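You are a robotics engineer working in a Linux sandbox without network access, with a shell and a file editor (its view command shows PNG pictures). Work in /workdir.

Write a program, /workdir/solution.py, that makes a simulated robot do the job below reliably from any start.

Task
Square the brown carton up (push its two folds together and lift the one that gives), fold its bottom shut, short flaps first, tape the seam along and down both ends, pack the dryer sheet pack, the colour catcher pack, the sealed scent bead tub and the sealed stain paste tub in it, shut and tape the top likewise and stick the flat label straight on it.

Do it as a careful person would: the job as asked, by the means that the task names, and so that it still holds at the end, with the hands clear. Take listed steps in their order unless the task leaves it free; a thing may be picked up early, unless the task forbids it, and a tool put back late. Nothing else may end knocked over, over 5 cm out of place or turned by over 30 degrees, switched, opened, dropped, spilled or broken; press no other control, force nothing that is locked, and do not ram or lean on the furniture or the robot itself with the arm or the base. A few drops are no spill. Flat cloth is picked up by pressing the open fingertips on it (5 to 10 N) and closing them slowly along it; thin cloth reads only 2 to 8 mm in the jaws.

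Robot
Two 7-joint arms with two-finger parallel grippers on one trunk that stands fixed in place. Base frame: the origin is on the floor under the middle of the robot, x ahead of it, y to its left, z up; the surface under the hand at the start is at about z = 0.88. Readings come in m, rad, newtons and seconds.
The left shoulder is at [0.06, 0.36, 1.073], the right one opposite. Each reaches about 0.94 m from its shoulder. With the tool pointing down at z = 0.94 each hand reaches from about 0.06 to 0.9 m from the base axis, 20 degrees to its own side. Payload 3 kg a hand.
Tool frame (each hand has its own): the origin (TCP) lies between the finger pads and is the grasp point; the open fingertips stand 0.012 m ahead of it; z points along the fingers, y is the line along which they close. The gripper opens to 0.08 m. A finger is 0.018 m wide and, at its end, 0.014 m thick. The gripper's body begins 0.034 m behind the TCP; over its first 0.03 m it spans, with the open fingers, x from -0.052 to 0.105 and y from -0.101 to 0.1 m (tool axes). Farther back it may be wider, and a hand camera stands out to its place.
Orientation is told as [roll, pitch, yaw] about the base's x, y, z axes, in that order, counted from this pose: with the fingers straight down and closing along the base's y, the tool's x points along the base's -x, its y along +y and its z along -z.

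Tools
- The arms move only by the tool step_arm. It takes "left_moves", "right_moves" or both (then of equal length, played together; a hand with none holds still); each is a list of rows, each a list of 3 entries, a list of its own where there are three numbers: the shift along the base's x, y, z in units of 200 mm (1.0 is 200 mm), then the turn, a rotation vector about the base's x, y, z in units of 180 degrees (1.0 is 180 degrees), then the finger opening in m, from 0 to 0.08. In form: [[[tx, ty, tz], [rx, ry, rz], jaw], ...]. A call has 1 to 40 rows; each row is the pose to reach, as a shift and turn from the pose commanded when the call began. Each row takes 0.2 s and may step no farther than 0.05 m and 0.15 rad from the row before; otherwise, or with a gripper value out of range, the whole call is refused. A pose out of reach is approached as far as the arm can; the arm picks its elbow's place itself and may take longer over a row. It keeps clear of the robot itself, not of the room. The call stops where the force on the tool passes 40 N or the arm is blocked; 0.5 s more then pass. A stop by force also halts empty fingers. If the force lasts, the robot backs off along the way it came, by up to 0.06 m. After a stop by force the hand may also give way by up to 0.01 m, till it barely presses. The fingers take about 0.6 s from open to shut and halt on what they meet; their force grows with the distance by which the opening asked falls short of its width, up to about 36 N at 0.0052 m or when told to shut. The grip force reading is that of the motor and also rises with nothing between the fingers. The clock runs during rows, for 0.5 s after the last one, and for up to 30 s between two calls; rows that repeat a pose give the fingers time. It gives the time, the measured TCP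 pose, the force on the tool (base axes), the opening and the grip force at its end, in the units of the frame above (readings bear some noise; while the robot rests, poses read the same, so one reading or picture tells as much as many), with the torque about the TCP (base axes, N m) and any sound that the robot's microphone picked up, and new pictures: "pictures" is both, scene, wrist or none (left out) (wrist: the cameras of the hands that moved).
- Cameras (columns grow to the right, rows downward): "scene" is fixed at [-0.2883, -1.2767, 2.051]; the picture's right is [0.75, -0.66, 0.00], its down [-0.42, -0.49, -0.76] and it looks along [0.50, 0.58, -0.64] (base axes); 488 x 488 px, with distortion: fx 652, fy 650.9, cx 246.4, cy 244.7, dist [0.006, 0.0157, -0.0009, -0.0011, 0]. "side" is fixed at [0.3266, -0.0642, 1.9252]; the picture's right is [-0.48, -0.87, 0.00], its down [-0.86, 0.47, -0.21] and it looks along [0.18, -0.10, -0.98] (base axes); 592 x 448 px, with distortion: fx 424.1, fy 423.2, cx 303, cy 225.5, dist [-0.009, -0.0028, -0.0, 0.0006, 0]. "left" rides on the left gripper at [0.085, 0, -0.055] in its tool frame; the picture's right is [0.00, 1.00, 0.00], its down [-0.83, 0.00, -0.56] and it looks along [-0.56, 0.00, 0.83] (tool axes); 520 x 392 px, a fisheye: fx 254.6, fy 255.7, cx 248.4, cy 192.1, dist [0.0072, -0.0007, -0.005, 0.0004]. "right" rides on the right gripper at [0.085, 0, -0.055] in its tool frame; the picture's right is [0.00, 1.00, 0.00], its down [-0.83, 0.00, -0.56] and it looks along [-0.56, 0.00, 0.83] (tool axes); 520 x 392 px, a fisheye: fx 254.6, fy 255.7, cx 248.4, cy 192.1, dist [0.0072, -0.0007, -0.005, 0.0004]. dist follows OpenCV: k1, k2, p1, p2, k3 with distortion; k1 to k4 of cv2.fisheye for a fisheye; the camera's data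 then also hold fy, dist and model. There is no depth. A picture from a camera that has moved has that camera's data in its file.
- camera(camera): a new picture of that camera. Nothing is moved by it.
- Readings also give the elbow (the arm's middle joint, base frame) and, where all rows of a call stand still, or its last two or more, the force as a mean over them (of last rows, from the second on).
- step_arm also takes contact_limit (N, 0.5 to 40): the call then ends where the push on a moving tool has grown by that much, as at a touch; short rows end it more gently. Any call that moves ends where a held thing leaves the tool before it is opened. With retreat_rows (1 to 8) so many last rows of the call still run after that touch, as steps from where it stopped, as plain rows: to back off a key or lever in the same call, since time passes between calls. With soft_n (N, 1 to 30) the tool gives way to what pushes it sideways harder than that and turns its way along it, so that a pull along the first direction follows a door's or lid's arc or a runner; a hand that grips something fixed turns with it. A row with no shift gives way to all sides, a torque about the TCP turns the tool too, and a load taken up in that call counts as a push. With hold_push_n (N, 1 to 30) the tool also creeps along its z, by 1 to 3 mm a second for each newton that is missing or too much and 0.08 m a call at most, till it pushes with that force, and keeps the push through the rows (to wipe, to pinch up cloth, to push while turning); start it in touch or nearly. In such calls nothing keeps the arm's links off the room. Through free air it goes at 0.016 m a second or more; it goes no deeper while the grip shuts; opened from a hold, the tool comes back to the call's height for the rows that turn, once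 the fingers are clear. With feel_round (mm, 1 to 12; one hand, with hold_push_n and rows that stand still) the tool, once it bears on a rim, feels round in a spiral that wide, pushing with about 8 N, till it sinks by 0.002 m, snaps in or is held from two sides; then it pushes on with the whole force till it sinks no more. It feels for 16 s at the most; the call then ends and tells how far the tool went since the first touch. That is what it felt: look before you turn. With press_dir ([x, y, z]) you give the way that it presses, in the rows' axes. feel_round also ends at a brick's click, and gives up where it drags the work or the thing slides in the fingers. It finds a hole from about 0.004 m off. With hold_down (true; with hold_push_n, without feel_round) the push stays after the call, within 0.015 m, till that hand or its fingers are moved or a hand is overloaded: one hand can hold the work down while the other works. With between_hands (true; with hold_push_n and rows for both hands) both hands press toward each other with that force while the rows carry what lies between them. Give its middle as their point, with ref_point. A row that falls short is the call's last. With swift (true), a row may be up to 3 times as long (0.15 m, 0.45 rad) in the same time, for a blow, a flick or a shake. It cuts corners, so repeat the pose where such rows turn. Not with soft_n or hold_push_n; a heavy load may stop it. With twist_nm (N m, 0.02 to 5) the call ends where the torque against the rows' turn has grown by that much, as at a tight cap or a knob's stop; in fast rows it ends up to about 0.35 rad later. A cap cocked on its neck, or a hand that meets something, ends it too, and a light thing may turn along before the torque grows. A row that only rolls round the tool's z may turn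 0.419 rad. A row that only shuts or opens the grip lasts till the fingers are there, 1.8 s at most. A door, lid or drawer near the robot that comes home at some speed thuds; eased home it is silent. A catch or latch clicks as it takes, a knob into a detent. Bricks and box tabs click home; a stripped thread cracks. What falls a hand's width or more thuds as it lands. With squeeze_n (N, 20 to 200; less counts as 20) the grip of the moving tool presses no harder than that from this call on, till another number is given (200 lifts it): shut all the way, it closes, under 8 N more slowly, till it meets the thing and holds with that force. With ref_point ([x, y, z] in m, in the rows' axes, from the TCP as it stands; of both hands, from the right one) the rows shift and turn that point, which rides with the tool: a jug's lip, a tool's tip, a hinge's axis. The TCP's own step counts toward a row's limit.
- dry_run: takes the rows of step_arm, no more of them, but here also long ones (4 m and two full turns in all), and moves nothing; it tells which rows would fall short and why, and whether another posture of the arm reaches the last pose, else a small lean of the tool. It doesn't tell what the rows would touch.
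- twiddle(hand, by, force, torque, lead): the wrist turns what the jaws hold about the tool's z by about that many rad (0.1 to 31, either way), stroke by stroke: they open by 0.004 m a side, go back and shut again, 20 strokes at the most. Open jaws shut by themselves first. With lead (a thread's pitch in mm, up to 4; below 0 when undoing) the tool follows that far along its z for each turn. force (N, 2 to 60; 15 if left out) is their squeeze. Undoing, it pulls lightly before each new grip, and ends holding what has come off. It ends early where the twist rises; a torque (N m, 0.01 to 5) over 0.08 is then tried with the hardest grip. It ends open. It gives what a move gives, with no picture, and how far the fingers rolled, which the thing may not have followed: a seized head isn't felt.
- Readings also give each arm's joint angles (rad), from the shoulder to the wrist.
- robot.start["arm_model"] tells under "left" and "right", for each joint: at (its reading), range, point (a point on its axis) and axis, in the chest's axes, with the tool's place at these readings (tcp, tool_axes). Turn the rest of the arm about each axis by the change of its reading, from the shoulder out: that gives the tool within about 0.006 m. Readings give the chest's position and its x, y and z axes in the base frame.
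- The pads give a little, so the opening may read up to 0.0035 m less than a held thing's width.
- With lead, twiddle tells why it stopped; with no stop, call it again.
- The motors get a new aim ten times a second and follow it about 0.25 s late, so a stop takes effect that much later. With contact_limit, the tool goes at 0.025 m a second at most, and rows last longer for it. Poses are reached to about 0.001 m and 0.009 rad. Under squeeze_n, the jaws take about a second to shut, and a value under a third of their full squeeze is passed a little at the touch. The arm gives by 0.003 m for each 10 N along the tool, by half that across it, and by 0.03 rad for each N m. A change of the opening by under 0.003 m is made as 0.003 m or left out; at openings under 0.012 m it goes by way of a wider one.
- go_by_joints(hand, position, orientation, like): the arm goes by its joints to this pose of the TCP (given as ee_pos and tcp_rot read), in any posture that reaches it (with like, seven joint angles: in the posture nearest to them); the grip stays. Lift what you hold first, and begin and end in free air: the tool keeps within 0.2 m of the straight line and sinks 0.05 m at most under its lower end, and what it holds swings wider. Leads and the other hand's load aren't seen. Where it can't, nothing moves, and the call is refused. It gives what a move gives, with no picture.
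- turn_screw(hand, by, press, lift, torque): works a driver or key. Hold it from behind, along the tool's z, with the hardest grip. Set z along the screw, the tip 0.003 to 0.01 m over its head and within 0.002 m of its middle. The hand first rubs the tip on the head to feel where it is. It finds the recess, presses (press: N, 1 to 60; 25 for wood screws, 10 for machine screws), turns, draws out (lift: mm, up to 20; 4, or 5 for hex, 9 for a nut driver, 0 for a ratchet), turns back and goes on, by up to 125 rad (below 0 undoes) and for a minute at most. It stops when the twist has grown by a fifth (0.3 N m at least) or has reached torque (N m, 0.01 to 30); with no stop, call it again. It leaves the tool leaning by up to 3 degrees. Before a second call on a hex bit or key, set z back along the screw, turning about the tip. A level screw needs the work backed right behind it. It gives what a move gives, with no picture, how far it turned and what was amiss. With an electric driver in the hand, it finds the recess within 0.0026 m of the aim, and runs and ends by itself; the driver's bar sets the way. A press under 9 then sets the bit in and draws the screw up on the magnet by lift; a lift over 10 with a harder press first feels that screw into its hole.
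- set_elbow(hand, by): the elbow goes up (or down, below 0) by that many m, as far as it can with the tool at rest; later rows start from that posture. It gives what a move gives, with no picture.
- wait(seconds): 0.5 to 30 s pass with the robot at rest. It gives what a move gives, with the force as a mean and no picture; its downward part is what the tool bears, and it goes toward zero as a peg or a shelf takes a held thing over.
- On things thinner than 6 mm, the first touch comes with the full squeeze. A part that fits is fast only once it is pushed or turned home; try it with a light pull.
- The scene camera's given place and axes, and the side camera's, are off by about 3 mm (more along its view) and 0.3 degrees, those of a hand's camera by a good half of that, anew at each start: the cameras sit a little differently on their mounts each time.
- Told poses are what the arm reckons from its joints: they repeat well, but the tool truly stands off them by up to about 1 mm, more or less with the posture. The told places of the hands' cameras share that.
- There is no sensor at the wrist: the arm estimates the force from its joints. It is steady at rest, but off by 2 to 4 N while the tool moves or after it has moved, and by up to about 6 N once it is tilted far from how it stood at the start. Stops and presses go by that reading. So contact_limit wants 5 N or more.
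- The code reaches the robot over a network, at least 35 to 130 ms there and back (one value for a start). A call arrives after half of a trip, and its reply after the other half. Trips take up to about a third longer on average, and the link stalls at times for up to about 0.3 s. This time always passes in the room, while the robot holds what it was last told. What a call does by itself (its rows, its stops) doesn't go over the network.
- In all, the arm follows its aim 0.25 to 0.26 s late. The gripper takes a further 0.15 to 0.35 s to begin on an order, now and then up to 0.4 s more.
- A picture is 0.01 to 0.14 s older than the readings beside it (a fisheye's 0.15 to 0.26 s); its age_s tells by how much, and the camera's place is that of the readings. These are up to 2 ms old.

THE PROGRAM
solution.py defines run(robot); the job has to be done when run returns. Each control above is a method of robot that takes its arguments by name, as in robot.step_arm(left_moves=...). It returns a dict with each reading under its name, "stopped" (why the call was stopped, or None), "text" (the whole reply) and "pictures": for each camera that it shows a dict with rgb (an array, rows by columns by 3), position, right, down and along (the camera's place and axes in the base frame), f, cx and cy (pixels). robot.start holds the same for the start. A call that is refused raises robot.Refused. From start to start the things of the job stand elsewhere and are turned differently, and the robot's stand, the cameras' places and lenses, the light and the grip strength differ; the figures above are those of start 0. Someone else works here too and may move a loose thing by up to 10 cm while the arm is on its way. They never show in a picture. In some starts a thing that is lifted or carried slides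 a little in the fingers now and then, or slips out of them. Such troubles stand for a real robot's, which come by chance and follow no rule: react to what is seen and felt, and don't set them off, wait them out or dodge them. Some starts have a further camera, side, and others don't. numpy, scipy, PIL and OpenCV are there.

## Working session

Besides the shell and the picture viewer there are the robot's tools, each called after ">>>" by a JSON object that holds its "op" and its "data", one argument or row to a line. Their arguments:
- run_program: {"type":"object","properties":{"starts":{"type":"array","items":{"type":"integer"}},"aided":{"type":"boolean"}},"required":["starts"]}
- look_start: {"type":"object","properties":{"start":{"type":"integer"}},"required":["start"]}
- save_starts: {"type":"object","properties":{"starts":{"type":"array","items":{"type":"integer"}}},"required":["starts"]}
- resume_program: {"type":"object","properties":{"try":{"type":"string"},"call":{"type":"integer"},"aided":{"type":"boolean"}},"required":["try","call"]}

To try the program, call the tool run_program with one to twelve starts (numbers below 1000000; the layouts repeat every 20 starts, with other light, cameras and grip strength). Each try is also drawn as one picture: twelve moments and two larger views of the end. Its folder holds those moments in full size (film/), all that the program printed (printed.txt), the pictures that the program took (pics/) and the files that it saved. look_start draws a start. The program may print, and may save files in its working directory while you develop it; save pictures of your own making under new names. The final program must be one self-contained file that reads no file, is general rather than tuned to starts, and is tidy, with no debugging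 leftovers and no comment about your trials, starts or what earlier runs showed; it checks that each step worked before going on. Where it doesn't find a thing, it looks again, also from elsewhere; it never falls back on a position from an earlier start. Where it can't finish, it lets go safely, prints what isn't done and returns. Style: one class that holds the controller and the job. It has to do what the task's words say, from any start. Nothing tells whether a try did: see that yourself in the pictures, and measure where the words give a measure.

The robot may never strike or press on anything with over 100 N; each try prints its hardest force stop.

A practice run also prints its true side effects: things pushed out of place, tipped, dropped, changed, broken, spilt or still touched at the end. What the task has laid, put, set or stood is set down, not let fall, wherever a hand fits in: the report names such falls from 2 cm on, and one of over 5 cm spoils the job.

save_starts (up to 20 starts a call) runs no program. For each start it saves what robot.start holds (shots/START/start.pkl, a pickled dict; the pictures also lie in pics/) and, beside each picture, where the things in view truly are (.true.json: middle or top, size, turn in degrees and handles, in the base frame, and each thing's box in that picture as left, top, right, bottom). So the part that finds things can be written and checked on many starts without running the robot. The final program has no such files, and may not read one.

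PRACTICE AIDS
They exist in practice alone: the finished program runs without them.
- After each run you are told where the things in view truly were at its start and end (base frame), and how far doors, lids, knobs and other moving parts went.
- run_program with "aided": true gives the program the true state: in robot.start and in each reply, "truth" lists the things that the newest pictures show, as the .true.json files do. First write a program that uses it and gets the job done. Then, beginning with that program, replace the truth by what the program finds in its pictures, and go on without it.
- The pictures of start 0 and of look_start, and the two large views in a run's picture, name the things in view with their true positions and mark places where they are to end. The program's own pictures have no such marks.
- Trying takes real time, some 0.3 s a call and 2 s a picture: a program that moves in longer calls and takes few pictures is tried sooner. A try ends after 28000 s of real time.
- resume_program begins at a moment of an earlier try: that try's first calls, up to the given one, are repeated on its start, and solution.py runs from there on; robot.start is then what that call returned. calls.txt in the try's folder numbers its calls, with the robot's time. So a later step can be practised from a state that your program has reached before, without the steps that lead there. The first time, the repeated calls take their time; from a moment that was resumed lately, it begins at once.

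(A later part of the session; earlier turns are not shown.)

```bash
        """The right hand's pose with the gun's roller on the line of the seam."""
        axes = turn(Z, self.yaw) @ turn(X, -lean) @ np.column_stack([-Z, -Y, -X])
        return self.on_lid(0, along, up) - axes @ ROLLER, axes @ self.GUN_HOLD

    def hold_pose(self, up):
        """The left hand with one fingertip on each long flap."""
        R = turn(Z, 5) @ turn(X, 44) @ tool(-Y, Z)
        return self.on_lid(0, 0.035, up) - R @ TIP_EDGE, R, 0.08

    def take_gun(self):
        self.places.setdefault("tape gun", vec(self.spot[0], self.spot[1] - 0.36, 0))
        self.go(right=(self.spot + vec(-0.02, -0.35, 0.26), turn(Y, 10) @ DOWN))
        origin, axes = self.find("tape gun", "right")
        self.go(right=(origin + 0.13 * Z, axes @ self.GUN_HOLD))
        p, _, _ = self.pick("right", "tape gun", (np.zeros(3), self.GUN_HOLD, HANDLE), (0.07, 0.04), squeeze=200)
        self.go(right=(p + 0.04 * Z,), speed=0.04)
        self.go(right=(p + 0.25 * Z,))

    def present_end(self, yaw):
        """Turns the end that is to be taped toward the right hand's reach."""
        self.slide(self.spot + vec(np.clip(0.53 - self.spot[0], 0.0, 0.03), 0.015, 0), yaw)

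    def tape_end(self, covered):
        """Rolls tape up the far end wall and along the seam to past its middle; it is then to reach `covered`."""
        self.find_carton("ajar", "shut")
        self.take_gun()
        self.go(left=self.hold_pose(0.08))
        self.go(left=self.hold_pose(0.006), speed=0.05)
        self.go(left=self.hold_pose(-0.01), speed=0.015)
        if not self.sight_carton(["shut"], ("left",)):
            raise RuntimeError("the flaps do not lie shut")
        beside = self.gun_pose(-0.17, 0.02, -5)
        halfway = (beside[0] + self.aim["right"][0]) / 2 + 0.03 * Z, turn(Z, 55) @ tool(X - Z, Y + Z / 2)
        self.way_back[1].insert(0, halfway)
        self.go(right=[halfway, beside])
        for along in (-0.113, -0.109, -0.105):
            self.go(right=self.gun_pose(-0.135, -0.056, -35))
            self.go(right=[self.gun_pose(along, up, -35) for up in (-0.056, -0.002)], speed=0.03)
            if "rip" in self.now["text"]:
                break
            self.go(right=self.gun_pose(-0.135, -0.002, -35))
        else:
            raise RuntimeError("the tape does not take on the wall")
        corner = ((-0.119, 0.004, -35), (-0.116, 0.012, -35), (-0.108, 0.015, -30), (-0.098, 0.012, -20),
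                  (-0.094, 0.01, -10), (-0.045, 0.009, -10))
        self.go(right=[self.gun_pose(*at) for at in corner], speed=0.03)
        self.go(left=[self.hold_pose(0.04), self.rest_pose("left")])
        self.go(right=self.gun_pose(0.035, 0.009, -10), speed=0.05)
        self.go(right=[self.gun_pose(0.02, 0.13, -5), self.gun_pose(-0.17, 0.06, -5)], speed=0.15)
        self.put_back()
        self.stand_back()
        self.find_carton("shut")
        seam = np.array([self.on_lid(0, along, 0) for along in np.arange(-0.095, covered, 0.005)])
        taped = np.zeros(len(seam), bool)
        for view in self.look(BOTH):
            pixels = project(view, seam[None]).astype(np.float32)
            taped |= cv2.remap(evidence(view, "tape"), pixels, None, cv2.INTER_LINEAR)[0] > 0
        if taped.mean() < 0.93:
            raise RuntimeError("the tape has gaps")

    # ---- packing

    def in_carton(self, x, y):
        return np.all(np.abs((vec(x, y, 0) - self.centre) @ turn(Z, self.yaw))[:2] < (WIDTH / 2, LENGTH / 2))

    def floor(self, x, y):
        label, axes = self.frame("label", *self.places["label"])
        on_board = np.all(np.abs((vec(x, y, 0) - label) @ axes + 0.075 * X)[:2] < vec(*BOARD) / 2)
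        return TABLE + 2 * CARD if self.in_carton(x, y) else BOARD_TOP if on_board else TABLE

    def obstacles(self, name):
        """The top faces of what stands round one of the goods."""
        if name not in GOODS:
            return []
        (label, axes), yaw = self.frame("label", *self.places["label"]), self.places["label"][2]
        return [rectangle(label, yaw, LABEL), rectangle(label + 0.026 * axes[:, 0], yaw, FEEDER),
                *(self.centre + carton_faces(0, self.below, self.flaps)[-4:] @ turn(Z, self.yaw).T),
                *(self.layers(other, *self.places[other])[-1][1][0] for other in GOODS
                  if other != name and other in self.places)]

    def choose_grasp(self, name):
        """The plainest grasp that has room, its yaw, and whether it will do for setting the thing into the carton."""
        width, length, height = GOODS[name]
        if width == length:
            options = [((-0.008 * Z, turn(Z, yaw) @ DOWN, width), yaw, True)
                       for yaw in sorted(range(-120, 46, 15), key=lambda yaw: abs(yaw + 55))]
        else:
            depth = height - 0.045
            options = [((vec(0, y, -depth), turn(Z, -90) @ DOWN, width), -90, y == 0) for y in (0, 0.014, -0.014, 0.026, -0.026)]
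            options += [((vec(x, 0, -0.005), turn(Y, -lean) @ DOWN, length), 0, False)
                        for x, lean in ((0, 0), (0, 20), (-0.005, 20), (-0.01, 20))]
        origin, axes = self.frame(name, *self.places[name])
        points = np.vstack([face.mean(0) + scale * (outlines([face])[0] - face.mean(0))
                            for face in self.obstacles(name) for scale in (1, 0.75, 0.5, 0.25)])

        def room(option):
            offset, R, held = option[0]
            local = ((points - origin) @ axes - offset) @ R
            gaps = [np.column_stack([np.abs(local - front)[:, :2] - vec(*size[:2]) / 2, local[:, 2] - front[2]])
                    for front, size in hand_boxes(min(0.08, held + 0.022))]
            return min(0.003, np.linalg.norm(np.maximum(gaps, 0), axis=2).min())

        best = max(options, key=room)
        if room(best) == 0:
            raise RuntimeError(f"there is no room for the fingers round the {name}")
        return best

    def pack_one(self, name, home):
        """Sets one of the goods into its slot, or, if it can only be held askew, first back to its free `home`."""
        slot = SLOTS[name]
        goal = self.centre + turn(Z, self.yaw) @ vec(*slot, 0)
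        hand, other = sorted(BOTH, key=lambda hand: max(np.hypot(p[0] - 0.06, p[1] - 0.36 * SIDE[hand])
                                                       for p in (self.places[name], goal)))
        aside = vec(0.4, self.spot[1] + (0.72 if other == "left" else -0.3), TABLE + 0.32)
        self.go(**{other: (aside, DOWN), hand: (None, DOWN, 0.08)})
        high = TABLE + 0.2
        self.move(hand, (vec(*self.places[name][:2], high + 0.02), turn(Z, -60) @ DOWN))
        self.find(name, hand)
        grasp, yaw, direct = self.choose_grasp(name)
        offset, R, width = grasp
        origin, axes = self.frame(name, *self.places[name])
        self.move(hand, (origin + axes @ (offset - 0.13 * R[:, 2]), axes @ R))
        self.find(name, hand)
        if np.linalg.norm(self.places[name][:2] - origin[:2]) > 0.01:
            raise RuntimeError(f"the {name} has moved")
        p, _, jaw = self.pick(hand, name, grasp, (0.06, 0.038, 0.024), squeeze=20)
        if not direct:
            origin, axes = self.frame(name, *home)
            free = origin + axes @ offset
            self.move(hand, (vec(*p[:2], free[2] + 0.005),), (free + 0.005 * Z, axes @ R), (free + 0.001 * Z,), speed=0.03)
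            self.move(hand, (None, None, jaw), hold=2)
            self.way_back = None
            self.move(hand, (free - 0.04 * axes @ R[:, 2],), (vec(*free[:2], high),))
            return
        is_tub = slot[0] < 0
        final = self.yaw - 180 * SIDE[hand] * is_tub
        leaning = turn(Z, self.yaw) @ turn(X, 8 * np.sign(slot[1])) @ turn(Y, 5 * is_tub) @ turn(Z, 180 * is_tub) @ DOWN
        goal[2] = TABLE + max(2 * CARD + GOODS[name][2] + offset[2] + 0.004, 0.05)
        inward = turn(Z, self.yaw) @ vec(-0.01 * np.sign(slot[0]), 0, 0)
        above = vec(*goal[:2], high) + inward, turn(Z, final) @ DOWN
        between = vec(*(p + goal)[:2] / 2, high), turn(Z, (yaw + final) / 2) @ DOWN
        self.move(hand, (p + 0.04 * Z,), speed=0.04)
        self.move(hand, (vec(*p[:2], high),), between, above)
        self.way_back[1].insert(0, between)
        self.move(hand, (goal + inward + 0.08 * Z, leaning), (goal + 0.055 * Z,))
        self.move(hand, (goal,), hold=1, contact_limit=12)
        if self.measured(hand)[0][2] > goal[2] + 0.01:
            raise RuntimeError(f"the {name} does not go down into the carton")
        self.move(hand, (None, None, width + 0.012), hold=2)
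        self.way_back = None
        self.move(hand, (goal + 0.03 * Z,), above, squeeze_n=200)
        self.places[name] = vec(*goal[:2], 0 if is_tub else self.yaw + 90)
        self.find(name, hand)
        self.move(hand, (between[0] + 0.05 * Z, between[1], 0.08))

    def pack(self):
        self.find_carton("spread")
        self.go(left=(self.spot + vec(-0.01, 0.34, 0.26), turn(Y, 5) @ DOWN))
        for name in GOODS:
            self.places.setdefault(name, self.places["label"] - 0.14 * X)
            self.find(name, "left", reach=0.16)
        homes = dict(self.places)
        for name in 6 * list(GOODS):
            if not self.in_carton(*self.places[name][:2]):
                try:
                    self.pack_one(name, homes[name])
                except RuntimeError as trouble:
                    print(f"Trying again: {trouble}.")
                    self.let_go()
        self.go(*((vec(*self.aim[hand][0][:2], TABLE + 0.28), DOWN) for hand in BOTH))
        self.stand_back()
        self.relax()
        self.find_carton("spread")
        for name in GOODS:
            self.find(name, *BOTH, reach=0.04)
            if not self.in_carton(*self.places[name][:2]):
                raise RuntimeError(f"the {name} is not in the carton")

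    # ---- labelling

    def take_label(self):
        """Pinches the label's free edge and peels it off the feeder. Returns the tool's axes in the label's frame."""
        R = turn(Y, 35) @ tool(X, Y)
        self.swing("left", self.spot + vec(0.04, 0.34, 0.24), R, (0.4, 0.1, 0.2, 2.3, -1.6, 0.55, 0.4))
        origin, axes = self.find("label", "left")
        p = origin + axes @ vec(0.004 - LABEL[0] / 2, 0, 0.013)
        self.go(left=[(p + vec(-0.05, 0, 0.03), axes @ R, 0.04), (p + vec(-0.03, 0, -0.004),)])
        self.go(left=(p - 0.004 * Z,), speed=0.03)
        self.go(left=[(p, None, 0.015), (p, None, 0.015), (p, None, 0.0)], hold=3, squeeze_n=200)
        self.go(left=(p + vec(-0.002, 0, 0.05),), speed=0.03)
        self.go(left=(p + 0.15 * Z,), speed=0.08)
        return R

    def stick_label(self):
        """Lays the label on one long flap, hanging end first, and presses it down from that end on."""
        def at(along, up):
            return self.on_lid(0.045, along, up)

        self.find_carton("shut")
        R = turn(Z, self.yaw - 90) @ self.take_label()
        presser = turn(Z, self.yaw) @ turn(X, 20) @ tool(-Z, -Y)
        self.go(right=[(None, turn(Z, 45) @ DOWN), (self.on_lid(-0.06, -0.11, 0.13), turn(Z, -15) @ presser)])
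        self.go(left=[(at(0.021, 0.13), R), (at(0.021, 0.095),)], hold=3)
        self.go(left=[(at(*way),) for way in ((0.021, 0.075), (0.035, 0.055), (0.043, 0.04), (0.047, 0.025))], speed=0.04)
        self.go(right=[(at(-0.075, 0.06), presser, 0.04), (at(-0.045, 0.03),)])
        self.go(right=(at(-0.045, 0.011),), speed=0.02, hold=3)
        self.go(left=(at(0.047, 0.027), R, 0.012), hold=3)
        self.go(left=[(at(0.057, 0.031),), (at(0.078, 0.036),)], speed=0.02)
        self.go(left=(at(0.2, 0.15),))
        for along in np.linspace(-0.026, 0.05, 5):
            self.go(right=[(self.aim["right"][0] + 0.011 * Z,), (at(along, 0.022),), (at(along, 0.011),)], speed=0.03, hold=3)
        self.go(right=[(self.aim["right"][0] + 0.05 * Z,), (at(-0.06, 0.16), presser, 0.08)])

    def check_label(self):
        def shape(across, along, yaw):
            return [(1, [rectangle(self.on_lid(across, along, 0), self.yaw + 90 + yaw, LABEL)])]

        def sighted():
            (_, _, yaw), match = fit(self.look(["right"]), "not card", shape, [(0.045, 0, 0)], (0.002, 0.002, 2))
            return match > GOOD_MATCH and abs(yaw) < 6

        self.seek("straight label", ["right"], sighted)

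    # ---- the job

    def let_go(self):
        """Lifts the hands clear and puts back what one of them still carries."""
        if self.way_back and "left the tool" in self.now["text"]:
            self.way_back = None
        carrier = self.way_back and self.way_back[0]
        self.go(**{hand: (None, None, 0.0 if hand == carrier else min(0.08, self.now[hand + "_gripper_width"] + 0.016))
                   for hand in BOTH}, hold=2)
        self.go(*((vec(*p[:2], max(p[2] + 0.02, TABLE + 0.22)),) for p, _ in self.aim.values()), speed=0.1)
        if carrier:
            self.put_back()

    def attempt(self, step):
        for _ in range(3):
            try:
                step()
                return True
            except (RuntimeError, self.robot.Refused) as trouble:
                print(f"Trouble: {trouble}.")
            try:
                self.let_go()
                self.go(*((vec(*p[:2], max(p[2], TABLE + 0.34)), None, 0.08) for p, _ in self.aim.values()))
                self.relax()
            except (RuntimeError, self.robot.Refused) as trouble:
                print(f"The hands do not come clear: {trouble}.")
                break
        return False

    def steps(self):
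        def taping(side):
            return [(f"turn one end of the {side} to the gun", lambda: self.present_end(42)),
                    (f"tape that end of the {side}", lambda: self.tape_end(covered=0.015)),
                    (f"turn the other end of the {side} to the gun", lambda: self.present_end(42 - 180)),
                    (f"tape the rest of the {side}", lambda: self.tape_end(covered=0.096))]

        return [("find the work place", self.survey),
                ("square the carton up", self.square_up),
                ("stand it bottom up", self.stand_up),
                ("fold its bottom shut", self.fold_flaps),
                *taping("bottom"),
                ("set it straight", lambda: self.slide(self.spot, 0)),
                ("turn it upright", self.turn_upright),
                ("spread its short flaps", self.spread_flaps),
                ("pack the goods", self.pack),
                ("raise the short flaps", self.raise_flaps),
                ("fold its top shut", self.fold_flaps),
                *taping("top"),
                ("turn it for the label", lambda: self.slide(self.within_reach() + 0.015 * Y, 80)),
                ("stick the label on", self.stick_label),
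                ("check the label", self.check_label)]

    def run(self):
        for hand in BOTH:
            self.calibrate(hand)
        steps = self.steps()
        while steps and self.attempt(steps[0][1]):
            steps.pop(0)
        print("Not done: " + "; ".join(text for text, _ in steps) + "." if steps else "Done.")


def run(robot):
    Packer(robot).run()
E
python3 -c "
import sys; sys.path.insert(0,'dev')
from job import *
pivot = turn(Z, 12) @ turn(X, 30) @ tool(-Y, Z); print(np.sign(-pivot[1,1]))"; cat dev/mockfind.py
```

```text
1.0
class Mock(Packer):
    def note(s,*a): pass
    def state(s,*a): pass
    flats=0
    def find_flat(s):
        s.flats+=1
        return s.spot+(vec(.03,-.03,0) if s.flats<3 else -.025*X),-Y
    def find_lying(s): return s.spot+vec(-.025,.02,WIDTH/2+CARD)
    def find_carton(s,*a): pass
    def find_gun(s): return vec(.596,-.675,.921)+s.d-vec(-.1405,.0515,0),np.eye(3)
    def find_item(s,n,*a): return vec(*dict(dryer=(.57,.075,.917),catcher=(.57,-.035,.915),bead=(.49,.075,.916),paste=(.49,-.035,.912))[n])+s.d,0
    def find_label(s): return vec(.69,.02,.967)+s.d
    def chain(self):
        for step in (self.drag_flat, self.square_up, self.stand_up, self.fold_flaps, self.tape_seam, self.turn_upright, self.spread_flaps,
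                     self.pack, self.raise_flaps, self.fold_flaps, self.tape_seam, self.stick_label): step()
```

```bash
cd /workdir && cat dev/job.py
```

```text
"""Squares a flat carton up, shuts and tapes its bottom, packs it, shuts and tapes its top and labels it.

Things are found by fitting their outlines to the colours that the two hand cameras see.
Lengths are in metres and angles in degrees. A pose is (position, tool axes, jaw opening).
"""
import cv2
import numpy as np
from scipy.spatial.transform import Rotation as Rot

X, Y, Z = np.eye(3)
DOWN = np.diag([-1.0, 1.0, -1.0])
SIDE = {"left": 1.0, "right": -1.0}
BOTH = tuple(SIDE)

# A place and a posture for each arm in which all its joints have room.
HOME = {"left": ((0.48, 0.12, 1.26), (-1.05, -0.78, 0.84, 2.24, 1.57, 1.9, 1.3)),
        "right": ((0.48, -0.56, 1.26), (-0.3, 0.1, -0.55, 1.64, 0.88, 2.2, 0.92))}

# The points of the hand that bear on the card, in tool axes.
TIP_EDGE = np.array([-0.009, 0.0, 0.012])
HEEL = np.array([-0.052, 0.0, -0.055])

TABLE, BOARD_TOP, FEEDER_TOP, GUN_LEVEL = 0.88, 0.892, 0.967, 0.921
BOARD, FEEDER, LABEL = (0.34, 0.22), (0.118, 0.12), (0.114, 0.091)

# The carton's frame lies amid its walls, with y along the seam. Flaps are listed as far, left, near, right,
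# each with its angle inward from upright.
LENGTH, WIDTH, HEIGHT, CARD, FLAP, SHORT_HINGE = 0.21, 0.185, 0.091, 0.0035, 0.094, 0.041
FLAPS = {"open": (0, 0, 0, 0), "ajar": (50, 85, 50, 85), "shut": (90, 90, 90, 90), "spread": (0, -74, 0, -74)}

# The tape gun's frame lies at the place where its handle is held, with x toward the roller.
ROLLER = np.array([0.186, -0.034, 0.0])
HANDLE = 0.022

GOODS = {"stain paste tub": (0.053, 0.053, 0.04), "scent bead tub": (0.049, 0.049, 0.048),
         "colour catcher pack": (0.032, 0.07, 0.046), "dryer sheet pack": (0.036, 0.075, 0.05)}
SLOTS = dict(zip(GOODS, ((-0.037, -0.036), (-0.037, 0.038), (0.036, -0.03), (0.036, 0.03))))

# Hue, hue tolerance and least saturation, in the plane of log(red / green) and log(green / blue).
COLOURS = {"card": (58, 24, 0.245), "tape": (62, 16, 0.66), "red": (0, 22, 0.45),
           **dict(zip(GOODS, ((148, 25, 0.17), (-64, 25, 0.25), (48, 16, 0.62), (180, 16, 0.3))))}
GOOD_MATCH = 0.42


def vec(*values):
    return np.array(values, float)


def unit(v):
    return v / np.linalg.norm(v)


def cos(degrees):
    return np.cos(np.radians(degrees))


def sin(degrees):
    return np.sin(np.radians(degrees))


def turn(axis, degrees):
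    return Rot.from_rotvec(axis * np.radians(degrees)).as_matrix()


def tool(z, x):
    """Tool axes with the fingers along z and the camera toward x."""
    z = unit(z)
    x = unit(x - z * np.dot(x, z))
    return np.column_stack([x, np.cross(z, x), z])


def rectangle(middle, yaw, size):
    return middle + np.array([[1, -1], [1, 1], [-1, 1], [-1, -1]]) * size[:2] / 2 @ turn(Z, yaw).T[:2]


def disc(middle, diameter):
    angles = np.arange(0, 360, 15)
    return middle + diameter / 2 * np.column_stack([cos(angles), sin(angles), 0 * angles])


def strip(start, end, half):
    return np.array([start - half, start + half, end + half, end - half])


def skirt(top, height):
    ahead = np.roll(top, -1, 0)
    return np.stack([top, ahead, ahead - height * Z, top - height * Z], 1)


def block(middle, yaw, size):
    """The faces of a box, given by the middle of its top."""
    top = rectangle(middle, yaw, size)
    return np.array([top, top - size[2] * Z, *skirt(top, size[2])])


def carton_faces(shear, below, flaps):
    """The carton in its own frame, reaching `below` under its walls; the last four faces are the flaps."""
    walls, leaves = list(block(SHORT_HINGE * Z, 0, (WIDTH, LENGTH, SHORT_HINGE + HEIGHT / 2 + below))), []
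    for out, angle in zip((X, Y, -X, -Y), flaps):
        depth, span, top = (WIDTH, LENGTH, HEIGHT / 2) if out[0] else (LENGTH, WIDTH, SHORT_HINGE)
        hinge, side = (depth + CARD) / 2 * out + top * Z, np.cross(Z, out)
        walls.append(strip(hinge, hinge - (top + HEIGHT / 2 + below) * Z, span / 2 * side) + CARD / 2 * out)
        edge = hinge + FLAP * (cos(angle) * Z - sin(angle) * out)
        leaves.append(strip(hinge, edge, (span / 2 - 0.002) * side) + CARD / 2 * abs(sin(angle)) * Z)
    return np.array(walls + leaves) @ np.array([[cos(shear), sin(shear), 0], Y, Z])


def hand_boxes(jaw):
    """Fingertips, knuckles, body, heel and camera in tool axes: the middle of each one's front, and its size."""
    fingers = [(vec(0, side * (jaw + size[1]) / 2, front), size) for side in (1, -1)
               for front, size in ((0.012, (0.018, 0.014, 0.022)), (-0.01, (0.024, 0.027, 0.024)))]
    return fingers + [(vec(0, 0, -0.034), (0.06, 0.204, 0.06)), (vec(-0.026, 0, -0.034), (0.052, 0.042, 0.04)),
                      (vec(0.055, 0, -0.047), (0.1, 0.044, 0.04))]


def around(place, reach, step, yaws=(0,)):
    offsets = np.arange(-reach, reach + step / 2, step)
    return [place] + [place + vec(x, y, yaw) for x in offsets for y in offsets for yaw in yaws]


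def outlines(faces):
    faces = np.asarray(faces)[:, :, None]
    steps = np.linspace(0, 1, 10, endpoint=False)[:, None]
    return (faces + steps * (np.roll(faces, -1, 1) - faces)).reshape(len(faces), -1, 3)


def project(view, points):
    x, y, z = ((points - view["position"]) @ view[axis] for axis in ("right", "down", "along"))
    radius = np.hypot(x, y) + 1e-12
    angle = np.minimum(np.arctan2(radius, z), 1.5)
    scale = angle * np.polyval([*view["dist"][::-1], 1], angle ** 2) / radius
    return np.stack([view["f"] * scale * x + view["cx"], view["fy"] * scale * y + view["cy"]], -1)


def paint(view, layers):
    """Draws layers of (weight, faces), each over those before it."""
    canvas = np.zeros(view["rgb"].shape[:2], np.float32)
    for weight, faces in layers:
        for outline in np.round(16 * project(view, outlines(faces))).astype(np.int32):
            cv2.fillPoly(canvas, [outline], weight, shift=4)
    return canvas


def chroma(rgb):
    return -np.diff(np.log(rgb + 2.0), axis=-1)


def colour_cast(rgb):
    """The tint that the grey and white things of a picture share."""
    pixels = cv2.blur(rgb, (5, 5))[::4, ::4].reshape(-1, 3)
    tints, cast = chroma(pixels[(pixels.min(1) > 40) & (pixels.max(1) < 240)]), np.zeros(2)
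    for reach in (0.3, 0.15, 0.1, 0.1, 0.1):
        cast = np.median(tints[np.linalg.norm(tints - cast, axis=1) < reach], 0)
    return cast


def evidence(view, colour):
    """For each pixel, from 1 (it has that colour) through 0 (hidden or too dark to tell) to -1."""
    if colour.startswith("not "):
        return -evidence(view, colour[4:])
    smooth = cv2.GaussianBlur(view["rgb"].astype(np.float32), (0, 0), 0.6)
    light = smooth.max(2)
    if colour == "dark":
        seen = np.clip((1 - light / (cv2.GaussianBlur(light, (0, 0), 9) + 1)) / 0.2, -1, 1)
    else:
        hue, spread, least = COLOURS[colour]
        tints = chroma(smooth) - view["cast"]
        along, across = tints @ vec(cos(hue), sin(hue)), tints @ vec(-sin(hue), cos(hue))
        margin = np.minimum(along - least, along * sin(spread) / cos(spread) - np.abs(across))
        seen = np.clip(margin / 0.05, -1, 1) * np.clip((light - 12) / 20, 0, 1)
    return (cv2.GaussianBlur(seen, (0, 0), 1.5) * view["clear"]).astype(np.float32)


def fit(views, colour, shape, guesses, steps):
    """Finds the values with which shape(*values) covers the colour best, and how well its outline matches."""
    maps = [(view, evidence(view, colour)) for view in views]

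    def score(values):
        layers = shape(*values)
        return sum(np.vdot(paint(view, layers), seen) for view, seen in maps)

    best = vec(*max(guesses, key=score))
    top = score(best)
    moves = np.diag(steps)[np.nonzero(steps)]
    moves = np.vstack([moves, moves[0] + moves[1], moves[0] - moves[1]])
    for scale in 0.5 ** np.arange(6):
        before = None
        while top != before:
            before = top
            for move in scale * np.vstack([moves, -moves]):
                tried = score(best + move)
                if tried > top:
                    best, top = best + move, tried
    inside, outside, band = [], [], np.ones((13, 13), np.uint8)
    for view, seen in maps:
        drawn = (paint(view, shape(*best)) == 1).astype(np.uint8)
        inside.extend(seen[(drawn > cv2.erode(drawn, band)) & (seen != 0)])
        outside.extend(seen[(drawn < cv2.dilate(drawn, band)) & (seen != 0)])
    return best, (sum(inside) / (len(inside) + 30) - sum(outside) / (len(outside) + 30)) / 2


class Packer:
    """The controller and the job. A step that goes wrong raises RuntimeError."""

    GUN_HOLD = turn(Y, -16.5) @ DOWN

    def __init__(self, robot):
        self.robot = robot
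        self.now = robot.start
        self.aim = {hand: self.measured(hand) for hand in BOTH}
        self.jaw = {hand: 0.08 for hand in BOTH}
        self.cast, self.mount = {}, {}
        self.places = {}                            # x, y and yaw of each thing as last seen
        self.spot = vec(0.5, -0.22, TABLE + 0.06)   # the work place; until it is known, where to look first
        self.centre, self.yaw, self.flaps, self.below = None, 0.0, FLAPS["open"], FLAP
        self.way_back = None                        # the hand that carries a thing, and the poses that put it back

    # ---- moving

    def measured(self, hand):
        return (vec(*self.now[hand + "_ee_pos"]),
                Rot.from_euler("xyz", self.now[hand + "_tcp_rot"]).as_matrix() @ DOWN)

    def play(self, rows, **options):
        """Plays rows of poses. Returns False at a touch that contact_limit asked for; any other stop raises."""
        for first in range(0, len(next(iter(rows.values()))), 40):
            part = {hand: path[first:first + 40] for hand, path in rows.items()}
            moves = {}
            for hand, path in part.items():
                p0, R0 = self.aim[hand]
                moves[hand + "_moves"] = [[((p - p0) / 0.2).tolist(),
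                                           (Rot.from_matrix(R @ R0.T).as_rotvec() / np.pi).tolist(), float(jaw)]
                                          for p, R, jaw in path]
            self.now = self.robot.step_arm(**moves, **options)
            short, stopped = "out of reach" in self.now["text"], self.now["stopped"]
            for hand, path in part.items():
                p, R, self.jaw[hand] = path[-1]
                self.aim[hand] = self.measured(hand) if short or stopped or "hold_push_n" in options else (p, R)
            if stopped and "contact_limit" in options:
                return False
            if stopped:
                raise RuntimeError(stopped)
            if short and any(np.linalg.norm(path[-1][0] - self.aim[hand][0]) > 0.02 for hand, path in part.items()):
                raise RuntimeError("a pose is out of reach")
        return True

    def go(self, left=None, right=None, speed=0.2, spin=0.65, hold=0, **options):
        """Moves each hand straight to a pose or through a list of them; what a pose leaves out stays as it is."""
        ways = {}
        for hand, way in zip(BOTH, (left, right)):
            if way is not None:
                ways[hand] = [(*self.aim[hand], self.jaw[hand])]
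                for pose in [way] if isinstance(way, tuple) else way:
                    pose += (None,) * (3 - len(pose))
                    ways[hand].append(tuple(old if new is None else new for new, old in zip(pose, ways[hand][-1])))
        rows = {hand: [] for hand in ways}
        for k in range(1, max(map(len, ways.values()))):
            legs = {hand: (way[min(k - 1, len(way) - 1)], way[min(k, len(way) - 1)]) for hand, way in ways.items()}
            turns = {hand: Rot.from_matrix(b[1] @ a[1].T).as_rotvec() for hand, (a, b) in legs.items()}
            seconds = max(max(np.linalg.norm(b[0] - a[0]) / speed, np.linalg.norm(turns[hand]) / spin)
                          for hand, (a, b) in legs.items())
            count = max(1, int(np.ceil(seconds / 0.2 - 1e-6)))
            for hand, (a, b) in legs.items():
                rows[hand] += [(a[0] + t * (b[0] - a[0]), Rot.from_rotvec(t * turns[hand]).as_matrix() @ a[1], b[2])
                               for t in np.arange(1, count + 1) / count]
        return self.play({hand: path + path[-1:] * hold for hand, path in rows.items()}, **options)

    def move(self, hand, *poses, **options):
        return self.go(**{hand: list(poses)}, **options)

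    def both(self, pairs, **options):
        return self.go(*map(list, zip(*pairs)), **options)

    def swing(self, hand, p, R, like):
        self.now = self.robot.go_by_joints(hand=hand, position=p.tolist(), like=list(like),
                                           orientation=Rot.from_matrix(R @ DOWN.T).as_euler("xyz").tolist())
        self.aim[hand] = self.measured(hand)
        if self.now["stopped"]:
            raise RuntimeError(self.now["stopped"])

    def rest_pose(self, hand):
        """Clear of the work place, with the camera on it."""
        s = SIDE[hand]
        return self.spot + vec(-0.02, s * 0.26, 0.32), turn(X, s * 28) @ tool(-s * Y, Z), 0.08

    def stand_back(self):
        self.go(*map(self.rest_pose, BOTH))

    def relax(self):
        """Stands back by way of the home postures, so that the joints do not drift toward their limits."""
        for hand, (place, joints) in HOME.items():
            self.swing(hand, vec(*place), self.rest_pose(hand)[1], joints)
        self.stand_back()

    # ---- looking

    def calibrate(self, hand):
        """Measures a camera's colour cast and, by where it sees the finger pads, how it sits on its mount."""
        picture = self.robot.start["pictures"].get(hand) or self.robot.camera(camera=hand)["pictures"][hand]
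        (p, R), sight = self.measured(hand), turn(Y, -55)
        middle = self.now[hand + "_gripper_width"] / 2 + 0.0048
        pads = np.vstack([block(vec(0, side * middle, 0.011), 0, (0.016, 0.0097, 0.0162)) for side in (1, -1)])
        shift, match = fit([dict(picture, clear=1)], "dark", lambda *by: [(1, p + (pads - sight @ by) @ R.T)],
                           around(np.zeros(3), 0.002, 0.002), (0.002, 0.002, 0.004))
        self.mount[hand] = sight @ shift if match > 0.35 and np.linalg.norm(shift) < 0.01 else np.zeros(3)
        self.cast[hand] = colour_cast(picture["rgb"])

    def look(self, hands, screens=()):
        """New views; what lies behind the camera's own hand or behind a screen counts as hidden."""
        views = []
        for hand in hands:
            p, R = self.measured(hand)
            view = dict(self.robot.camera(camera=hand)["pictures"][hand], cast=self.cast[hand])
            view["position"] = view["position"] + R @ self.mount[hand]
            own = [block(middle, 0, size) for middle, size in hand_boxes(self.now[hand + "_gripper_width"])[:-1]]
            hidden = paint(view, [(1, p + np.vstack(own) @ R.T)] + [(1, [screen]) for screen in screens])
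            views.append(dict(view, clear=cv2.dilate(hidden, np.ones((7, 7))) == 0))
        return views

    def seek(self, name, hands, sighted):
        """Calls sighted() from where the hands are and then from elsewhere, until it says yes."""
< truncated lines 323-692 >
...id(0, along, up) - axes @ ROLLER, axes @ self.GUN_HOLD

    def hold_pose(self, up):
        """The left hand with one fingertip on each long flap."""
        R = turn(Z, 5) @ turn(X, 44) @ tool(-Y, Z)
        return self.on_lid(0, 0.035, up) - R @ TIP_EDGE, R, 0.08

    def take_gun(self):
        self.places.setdefault("tape gun", vec(self.spot[0], self.spot[1] - 0.36, 0))
        self.go(right=(self.spot + vec(-0.02, -0.35, 0.26), turn(Y, 10) @ DOWN))
        origin, axes = self.find("tape gun", "right")
        self.go(right=(origin + 0.13 * Z, axes @ self.GUN_HOLD))
        p, _, _ = self.pick("right", "tape gun", (np.zeros(3), self.GUN_HOLD, HANDLE), (0.07, 0.04), squeeze=200)
        self.go(right=(p + 0.04 * Z,), speed=0.04)
        self.go(right=(p + 0.25 * Z,))

    def present_end(self, yaw):
        """Turns the end that is to be taped toward the right hand's reach."""
        self.slide(self.spot + vec(np.clip(0.53 - self.spot[0], 0.0, 0.03), 0.015, 0), yaw)

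    def tape_end(self, covered):
        """Rolls tape up the far end wall and along the seam to past its middle; it is then to reach `covered`."""
        self.find_carton("ajar", "shut")
        self.take_gun()
        self.go(left=self.hold_pose(0.08))
        self.go(left=self.hold_pose(0.006), speed=0.05)
        self.go(left=self.hold_pose(-0.01), speed=0.015)
        if not self.sight_carton(["shut"], ("left",)):
            raise RuntimeError("the flaps do not lie shut")
        beside = self.gun_pose(-0.17, 0.02, -5)
        halfway = (beside[0] + self.aim["right"][0]) / 2 + 0.03 * Z, turn(Z, 55) @ tool(X - Z, Y + Z / 2)
        self.way_back[1].insert(0, halfway)
        self.go(right=[halfway, beside])
        for along in (-0.113, -0.109, -0.105):
            self.go(right=self.gun_pose(-0.135, -0.056, -35))
            self.go(right=[self.gun_pose(along, up, -35) for up in (-0.056, -0.002)], speed=0.03)
            if "rip" in self.now["text"]:
                break
            self.go(right=self.gun_pose(-0.135, -0.002, -35))
        else:
            raise RuntimeError("the tape does not take on the wall")
        corner = ((-0.119, 0.004, -35), (-0.116, 0.012, -35), (-0.108, 0.015, -30), (-0.098, 0.012, -20),
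                  (-0.094, 0.01, -10), (-0.045, 0.009, -10))
        self.go(right=[self.gun_pose(*at) for at in corner], speed=0.03)
        self.go(left=[self.hold_pose(0.04), self.rest_pose("left")])
        self.go(right=self.gun_pose(0.035, 0.009, -10), speed=0.05)
        self.go(right=[self.gun_pose(0.02, 0.13, -5), self.gun_pose(-0.17, 0.06, -5)], speed=0.15)
        self.put_back()
        self.stand_back()
        self.find_carton("shut")
        seam = np.array([self.on_lid(0, along, 0) for along in np.arange(-0.095, covered, 0.005)])
        taped = np.zeros(len(seam), bool)
        for view in self.look(BOTH):
            pixels = project(view, seam[None]).astype(np.float32)
            taped |= cv2.remap(evidence(view, "tape"), pixels, None, cv2.INTER_LINEAR)[0] > 0
        if taped.mean() < 0.93:
            raise RuntimeError("the tape has gaps")

    # ---- packing

    def in_carton(self, x, y):
        return np.all(np.abs((vec(x, y, 0) - self.centre) @ turn(Z, self.yaw))[:2] < (WIDTH / 2, LENGTH / 2))

    def floor(self, x, y):
        label, axes = self.frame("label", *self.places["label"])
        on_board = np.all(np.abs((vec(x, y, 0) - label) @ axes + 0.075 * X)[:2] < vec(*BOARD) / 2)
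        return TABLE + 2 * CARD if self.in_carton(x, y) else BOARD_TOP if on_board else TABLE

    def obstacles(self, name):
        """The top faces of what stands round one of the goods."""
        if name not in GOODS:
            return []
        (label, axes), yaw = self.frame("label", *self.places["label"]), self.places["label"][2]
        return [rectangle(label, yaw, LABEL), rectangle(label + 0.026 * axes[:, 0], yaw, FEEDER),
                *(self.centre + carton_faces(0, self.below, self.flaps)[-4:] @ turn(Z, self.yaw).T),
                *(self.layers(other, *self.places[other])[-1][1][0] for other in GOODS
                  if other != name and other in self.places)]

    def choose_grasp(self, name):
        """The plainest grasp that has room, its yaw, and whether it will do for setting the thing into the carton."""
        width, length, height = GOODS[name]
        if width == length:
            options = [((-0.008 * Z, turn(Z, yaw) @ DOWN, width), yaw, True)
                       for yaw in sorted(range(-120, 46, 15), key=lambda yaw: abs(yaw + 55))]
        else:
            depth = height - 0.045
            options = [((vec(0, y, -depth), turn(Z, -90) @ DOWN, width), -90, y == 0) for y in (0, 0.014, -0.014, 0.026, -0.026)]
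            options += [((vec(x, 0, -0.005), turn(Y, -lean) @ DOWN, length), 0, False)
                        for x, lean in ((0, 0), (0, 20), (-0.005, 20), (-0.01, 20))]
        origin, axes = self.frame(name, *self.places[name])
        points = np.vstack([face.mean(0) + scale * (outlines([face])[0] - face.mean(0))
                            for face in self.obstacles(name) for scale in (1, 0.75, 0.5, 0.25)])

        def room(option):
            offset, R, held = option[0]
            local = ((points - origin) @ axes - offset) @ R
            gaps = [np.column_stack([np.abs(local - front)[:, :2] - vec(*size[:2]) / 2, local[:, 2] - front[2]])
                    for front, size in hand_boxes(min(0.08, held + 0.022))]
            return min(0.003, np.linalg.norm(np.maximum(gaps, 0), axis=2).min())

        best = max(options, key=room)
        if room(best) == 0:
            raise RuntimeError(f"there is no room for the fingers round the {name}")
        return best

    def pack_one(self, name, home):
        """Sets one of the goods into its slot, or, if it can only be held askew, first back to its free `home`."""
        slot = SLOTS[name]
        goal = self.centre + turn(Z, self.yaw) @ vec(*slot, 0)
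        hand, other = sorted(BOTH, key=lambda hand: max(np.hypot(p[0] - 0.06, p[1] - 0.36 * SIDE[hand])
                                                       for p in (self.places[name], goal)))
        aside = vec(0.4, self.spot[1] + (0.72 if other == "left" else -0.3), TABLE + 0.32)
        self.go(**{other: (aside, DOWN), hand: (None, DOWN, 0.08)})
        high = TABLE + 0.2
        self.move(hand, (vec(*self.places[name][:2], high + 0.02), turn(Z, -60) @ DOWN))
        self.find(name, hand)
        grasp, yaw, direct = self.choose_grasp(name)
        offset, R, width = grasp
        origin, axes = self.frame(name, *self.places[name])
        self.move(hand, (origin + axes @ (offset - 0.13 * R[:, 2]), axes @ R))
        self.find(name, hand)
        if np.linalg.norm(self.places[name][:2] - origin[:2]) > 0.01:
            raise RuntimeError(f"the {name} has moved")
        p, _, jaw = self.pick(hand, name, grasp, (0.06, 0.038, 0.024), squeeze=20)
        if not direct:
            origin, axes = self.frame(name, *home)
            free = origin + axes @ offset
            self.move(hand, (vec(*p[:2], free[2] + 0.005),), (free + 0.005 * Z, axes @ R), (free + 0.001 * Z,), speed=0.03)
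            self.move(hand, (None, None, jaw), hold=2)
            self.way_back = None
            self.move(hand, (free - 0.04 * axes @ R[:, 2],), (vec(*free[:2], high),))
            return
        is_tub = slot[0] < 0
        final = self.yaw - 180 * SIDE[hand] * is_tub
        leaning = turn(Z, self.yaw) @ turn(X, 8 * np.sign(slot[1])) @ turn(Y, 5 * is_tub) @ turn(Z, 180 * is_tub) @ DOWN
        goal[2] = TABLE + max(2 * CARD + GOODS[name][2] + offset[2] + 0.004, 0.05)
        inward = turn(Z, self.yaw) @ vec(-0.01 * np.sign(slot[0]), 0, 0)
        above = vec(*goal[:2], high) + inward, turn(Z, final) @ DOWN
        between = vec(*(p + goal)[:2] / 2, high), turn(Z, (yaw + final) / 2) @ DOWN
        self.move(hand, (p + 0.04 * Z,), speed=0.04)
        self.move(hand, (vec(*p[:2], high),), between, above)
        self.way_back[1].insert(0, between)
        self.move(hand, (goal + inward + 0.08 * Z, leaning), (goal + 0.055 * Z,))
        self.move(hand, (goal,), hold=1, contact_limit=12)
        if self.measured(hand)[0][2] > goal[2] + 0.01:
            raise RuntimeError(f"the {name} does not go down into the carton")
        self.move(hand, (None, None, width + 0.012), hold=2)
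        self.way_back = None
        self.move(hand, (goal + 0.03 * Z,), above, squeeze_n=200)
        self.places[name] = vec(*goal[:2], 0 if is_tub else self.yaw + 90)
        self.find(name, hand)
        self.move(hand, (between[0] + 0.05 * Z, between[1], 0.08))

    def pack(self):
        self.find_carton("spread")
        self.go(left=(self.spot + vec(-0.01, 0.34, 0.26), turn(Y, 5) @ DOWN))
        for name in GOODS:
            self.places.setdefault(name, self.places["label"] - 0.14 * X)
            self.find(name, "left", reach=0.16)
        homes = dict(self.places)
        for name in 6 * list(GOODS):
            if not self.in_carton(*self.places[name][:2]):
                try:
                    self.pack_one(name, homes[name])
                except RuntimeError as trouble:
                    print(f"Trying again: {trouble}.")
                    self.let_go()
        self.go(*((vec(*self.aim[hand][0][:2], TABLE + 0.28), DOWN) for hand in BOTH))
        self.stand_back()
        self.relax()
        self.find_carton("spread")
        for name in GOODS:
            self.find(name, *BOTH, reach=0.04)
            if not self.in_carton(*self.places[name][:2]):
                raise RuntimeError(f"the {name} is not in the carton")

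    # ---- labelling

    def take_label(self):
        """Pinches the label's free edge and peels it off the feeder. Returns the tool's axes in the label's frame."""
        R = turn(Y, 35) @ tool(X, Y)
        self.swing("left", self.spot + vec(0.04, 0.34, 0.24), R, (0.4, 0.1, 0.2, 2.3, -1.6, 0.55, 0.4))
        origin, axes = self.find("label", "left")
        p = origin + axes @ vec(0.004 - LABEL[0] / 2, 0, 0.013)
        self.go(left=[(p + vec(-0.05, 0, 0.03), axes @ R, 0.04), (p + vec(-0.03, 0, -0.004),)])
        self.go(left=(p - 0.004 * Z,), speed=0.03)
        self.go(left=[(p, None, 0.015), (p, None, 0.015), (p, None, 0.0)], hold=3, squeeze_n=200)
        self.go(left=(p + vec(-0.002, 0, 0.05),), speed=0.03)
        self.go(left=(p + 0.15 * Z,), speed=0.08)
        return R

    def stick_label(self):
        """Lays the label on one long flap, hanging end first, and presses it down from that end on."""
        def at(along, up):
            return self.on_lid(0.045, along, up)

        self.find_carton("shut")
        R = turn(Z, self.yaw - 90) @ self.take_label()
        presser = turn(Z, self.yaw) @ turn(X, 20) @ tool(-Z, -Y)
        self.go(right=[(None, turn(Z, 45) @ DOWN), (self.on_lid(-0.06, -0.11, 0.13), turn(Z, -15) @ presser)])
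        self.go(left=[(at(0.021, 0.13), R), (at(0.021, 0.095),)], hold=3)
        self.go(left=[(at(*way),) for way in ((0.021, 0.075), (0.035, 0.055), (0.043, 0.04), (0.047, 0.025))], speed=0.04)
        self.go(right=[(at(-0.075, 0.06), presser, 0.04), (at(-0.045, 0.03),)])
        self.go(right=(at(-0.045, 0.011),), speed=0.02, hold=3)
        self.go(left=(at(0.047, 0.027), R, 0.012), hold=3)
        self.go(left=[(at(0.057, 0.031),), (at(0.078, 0.036),)], speed=0.02)
        self.go(left=(at(0.2, 0.15),))
        for along in np.linspace(-0.026, 0.05, 5):
            self.go(right=[(self.aim["right"][0] + 0.011 * Z,), (at(along, 0.022),), (at(along, 0.011),)], speed=0.03, hold=3)
        self.go(right=[(self.aim["right"][0] + 0.05 * Z,), (at(-0.06, 0.16), presser, 0.08)])

    def check_label(self):
        def shape(across, along, yaw):
            return [(1, [rectangle(self.on_lid(across, along, 0), self.yaw + 90 + yaw, LABEL)])]

        def sighted():
            (_, _, yaw), match = fit(self.look(["right"]), "not card", shape, [(0.045, 0, 0)], (0.002, 0.002, 2))
            return match > GOOD_MATCH and abs(yaw) < 6

        self.seek("straight label", ["right"], sighted)

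    # ---- the job

    def let_go(self):
        """Lifts the hands clear and puts back what one of them still carries."""
        if self.way_back and "left the tool" in self.now["text"]:
            self.way_back = None
        carrier = self.way_back and self.way_back[0]
        self.go(**{hand: (None, None, 0.0 if hand == carrier else min(0.08, self.now[hand + "_gripper_width"] + 0.016))
                   for hand in BOTH}, hold=2)
        self.go(*((vec(*p[:2], max(p[2] + 0.02, TABLE + 0.22)),) for p, _ in self.aim.values()), speed=0.1)
        if carrier:
            self.put_back()

    def attempt(self, step):
        for _ in range(3):
            try:
                step()
                return True
            except (RuntimeError, self.robot.Refused) as trouble:
                print(f"Trouble: {trouble}.")
            try:
                self.let_go()
                self.go(*((vec(*p[:2], max(p[2], TABLE + 0.34)), None, 0.08) for p, _ in self.aim.values()))
                self.relax()
            except (RuntimeError, self.robot.Refused) as trouble:
                print(f"The hands do not come clear: {trouble}.")
                break
        return False

    def steps(self):
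        def taping(side):
            return [(f"turn one end of the {side} to the gun", lambda: self.present_end(42)),
                    (f"tape that end of the {side}", lambda: self.tape_end(covered=0.015)),
                    (f"turn the other end of the {side} to the gun", lambda: self.present_end(42 - 180)),
                    (f"tape the rest of the {side}", lambda: self.tape_end(covered=0.096))]

        return [("find the work place", self.survey),
                ("square the carton up", self.square_up),
                ("stand it bottom up", self.stand_up),
                ("fold its bottom shut", self.fold_flaps),
                *taping("bottom"),
                ("set it straight", lambda: self.slide(self.spot, 0)),
                ("turn it upright", self.turn_upright),
                ("spread its short flaps", self.spread_flaps),
                ("pack the goods", self.pack),
                ("raise the short flaps", self.raise_flaps),
                ("fold its top shut", self.fold_flaps),
                *taping("top"),
                ("turn it for the label", lambda: self.slide(self.within_reach() + 0.015 * Y, 80)),
                ("stick the label on", self.stick_label),
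                ("check the label", self.check_label)]

    def run(self):
        for hand in BOTH:
            self.calibrate(hand)
        steps = self.steps()
        while steps and self.attempt(steps[0][1]):
            steps.pop(0)
        print("Not done: " + "; ".join(text for text, _ in steps) + "." if steps else "Done.")


def run(robot):
    Packer(robot).run()
```

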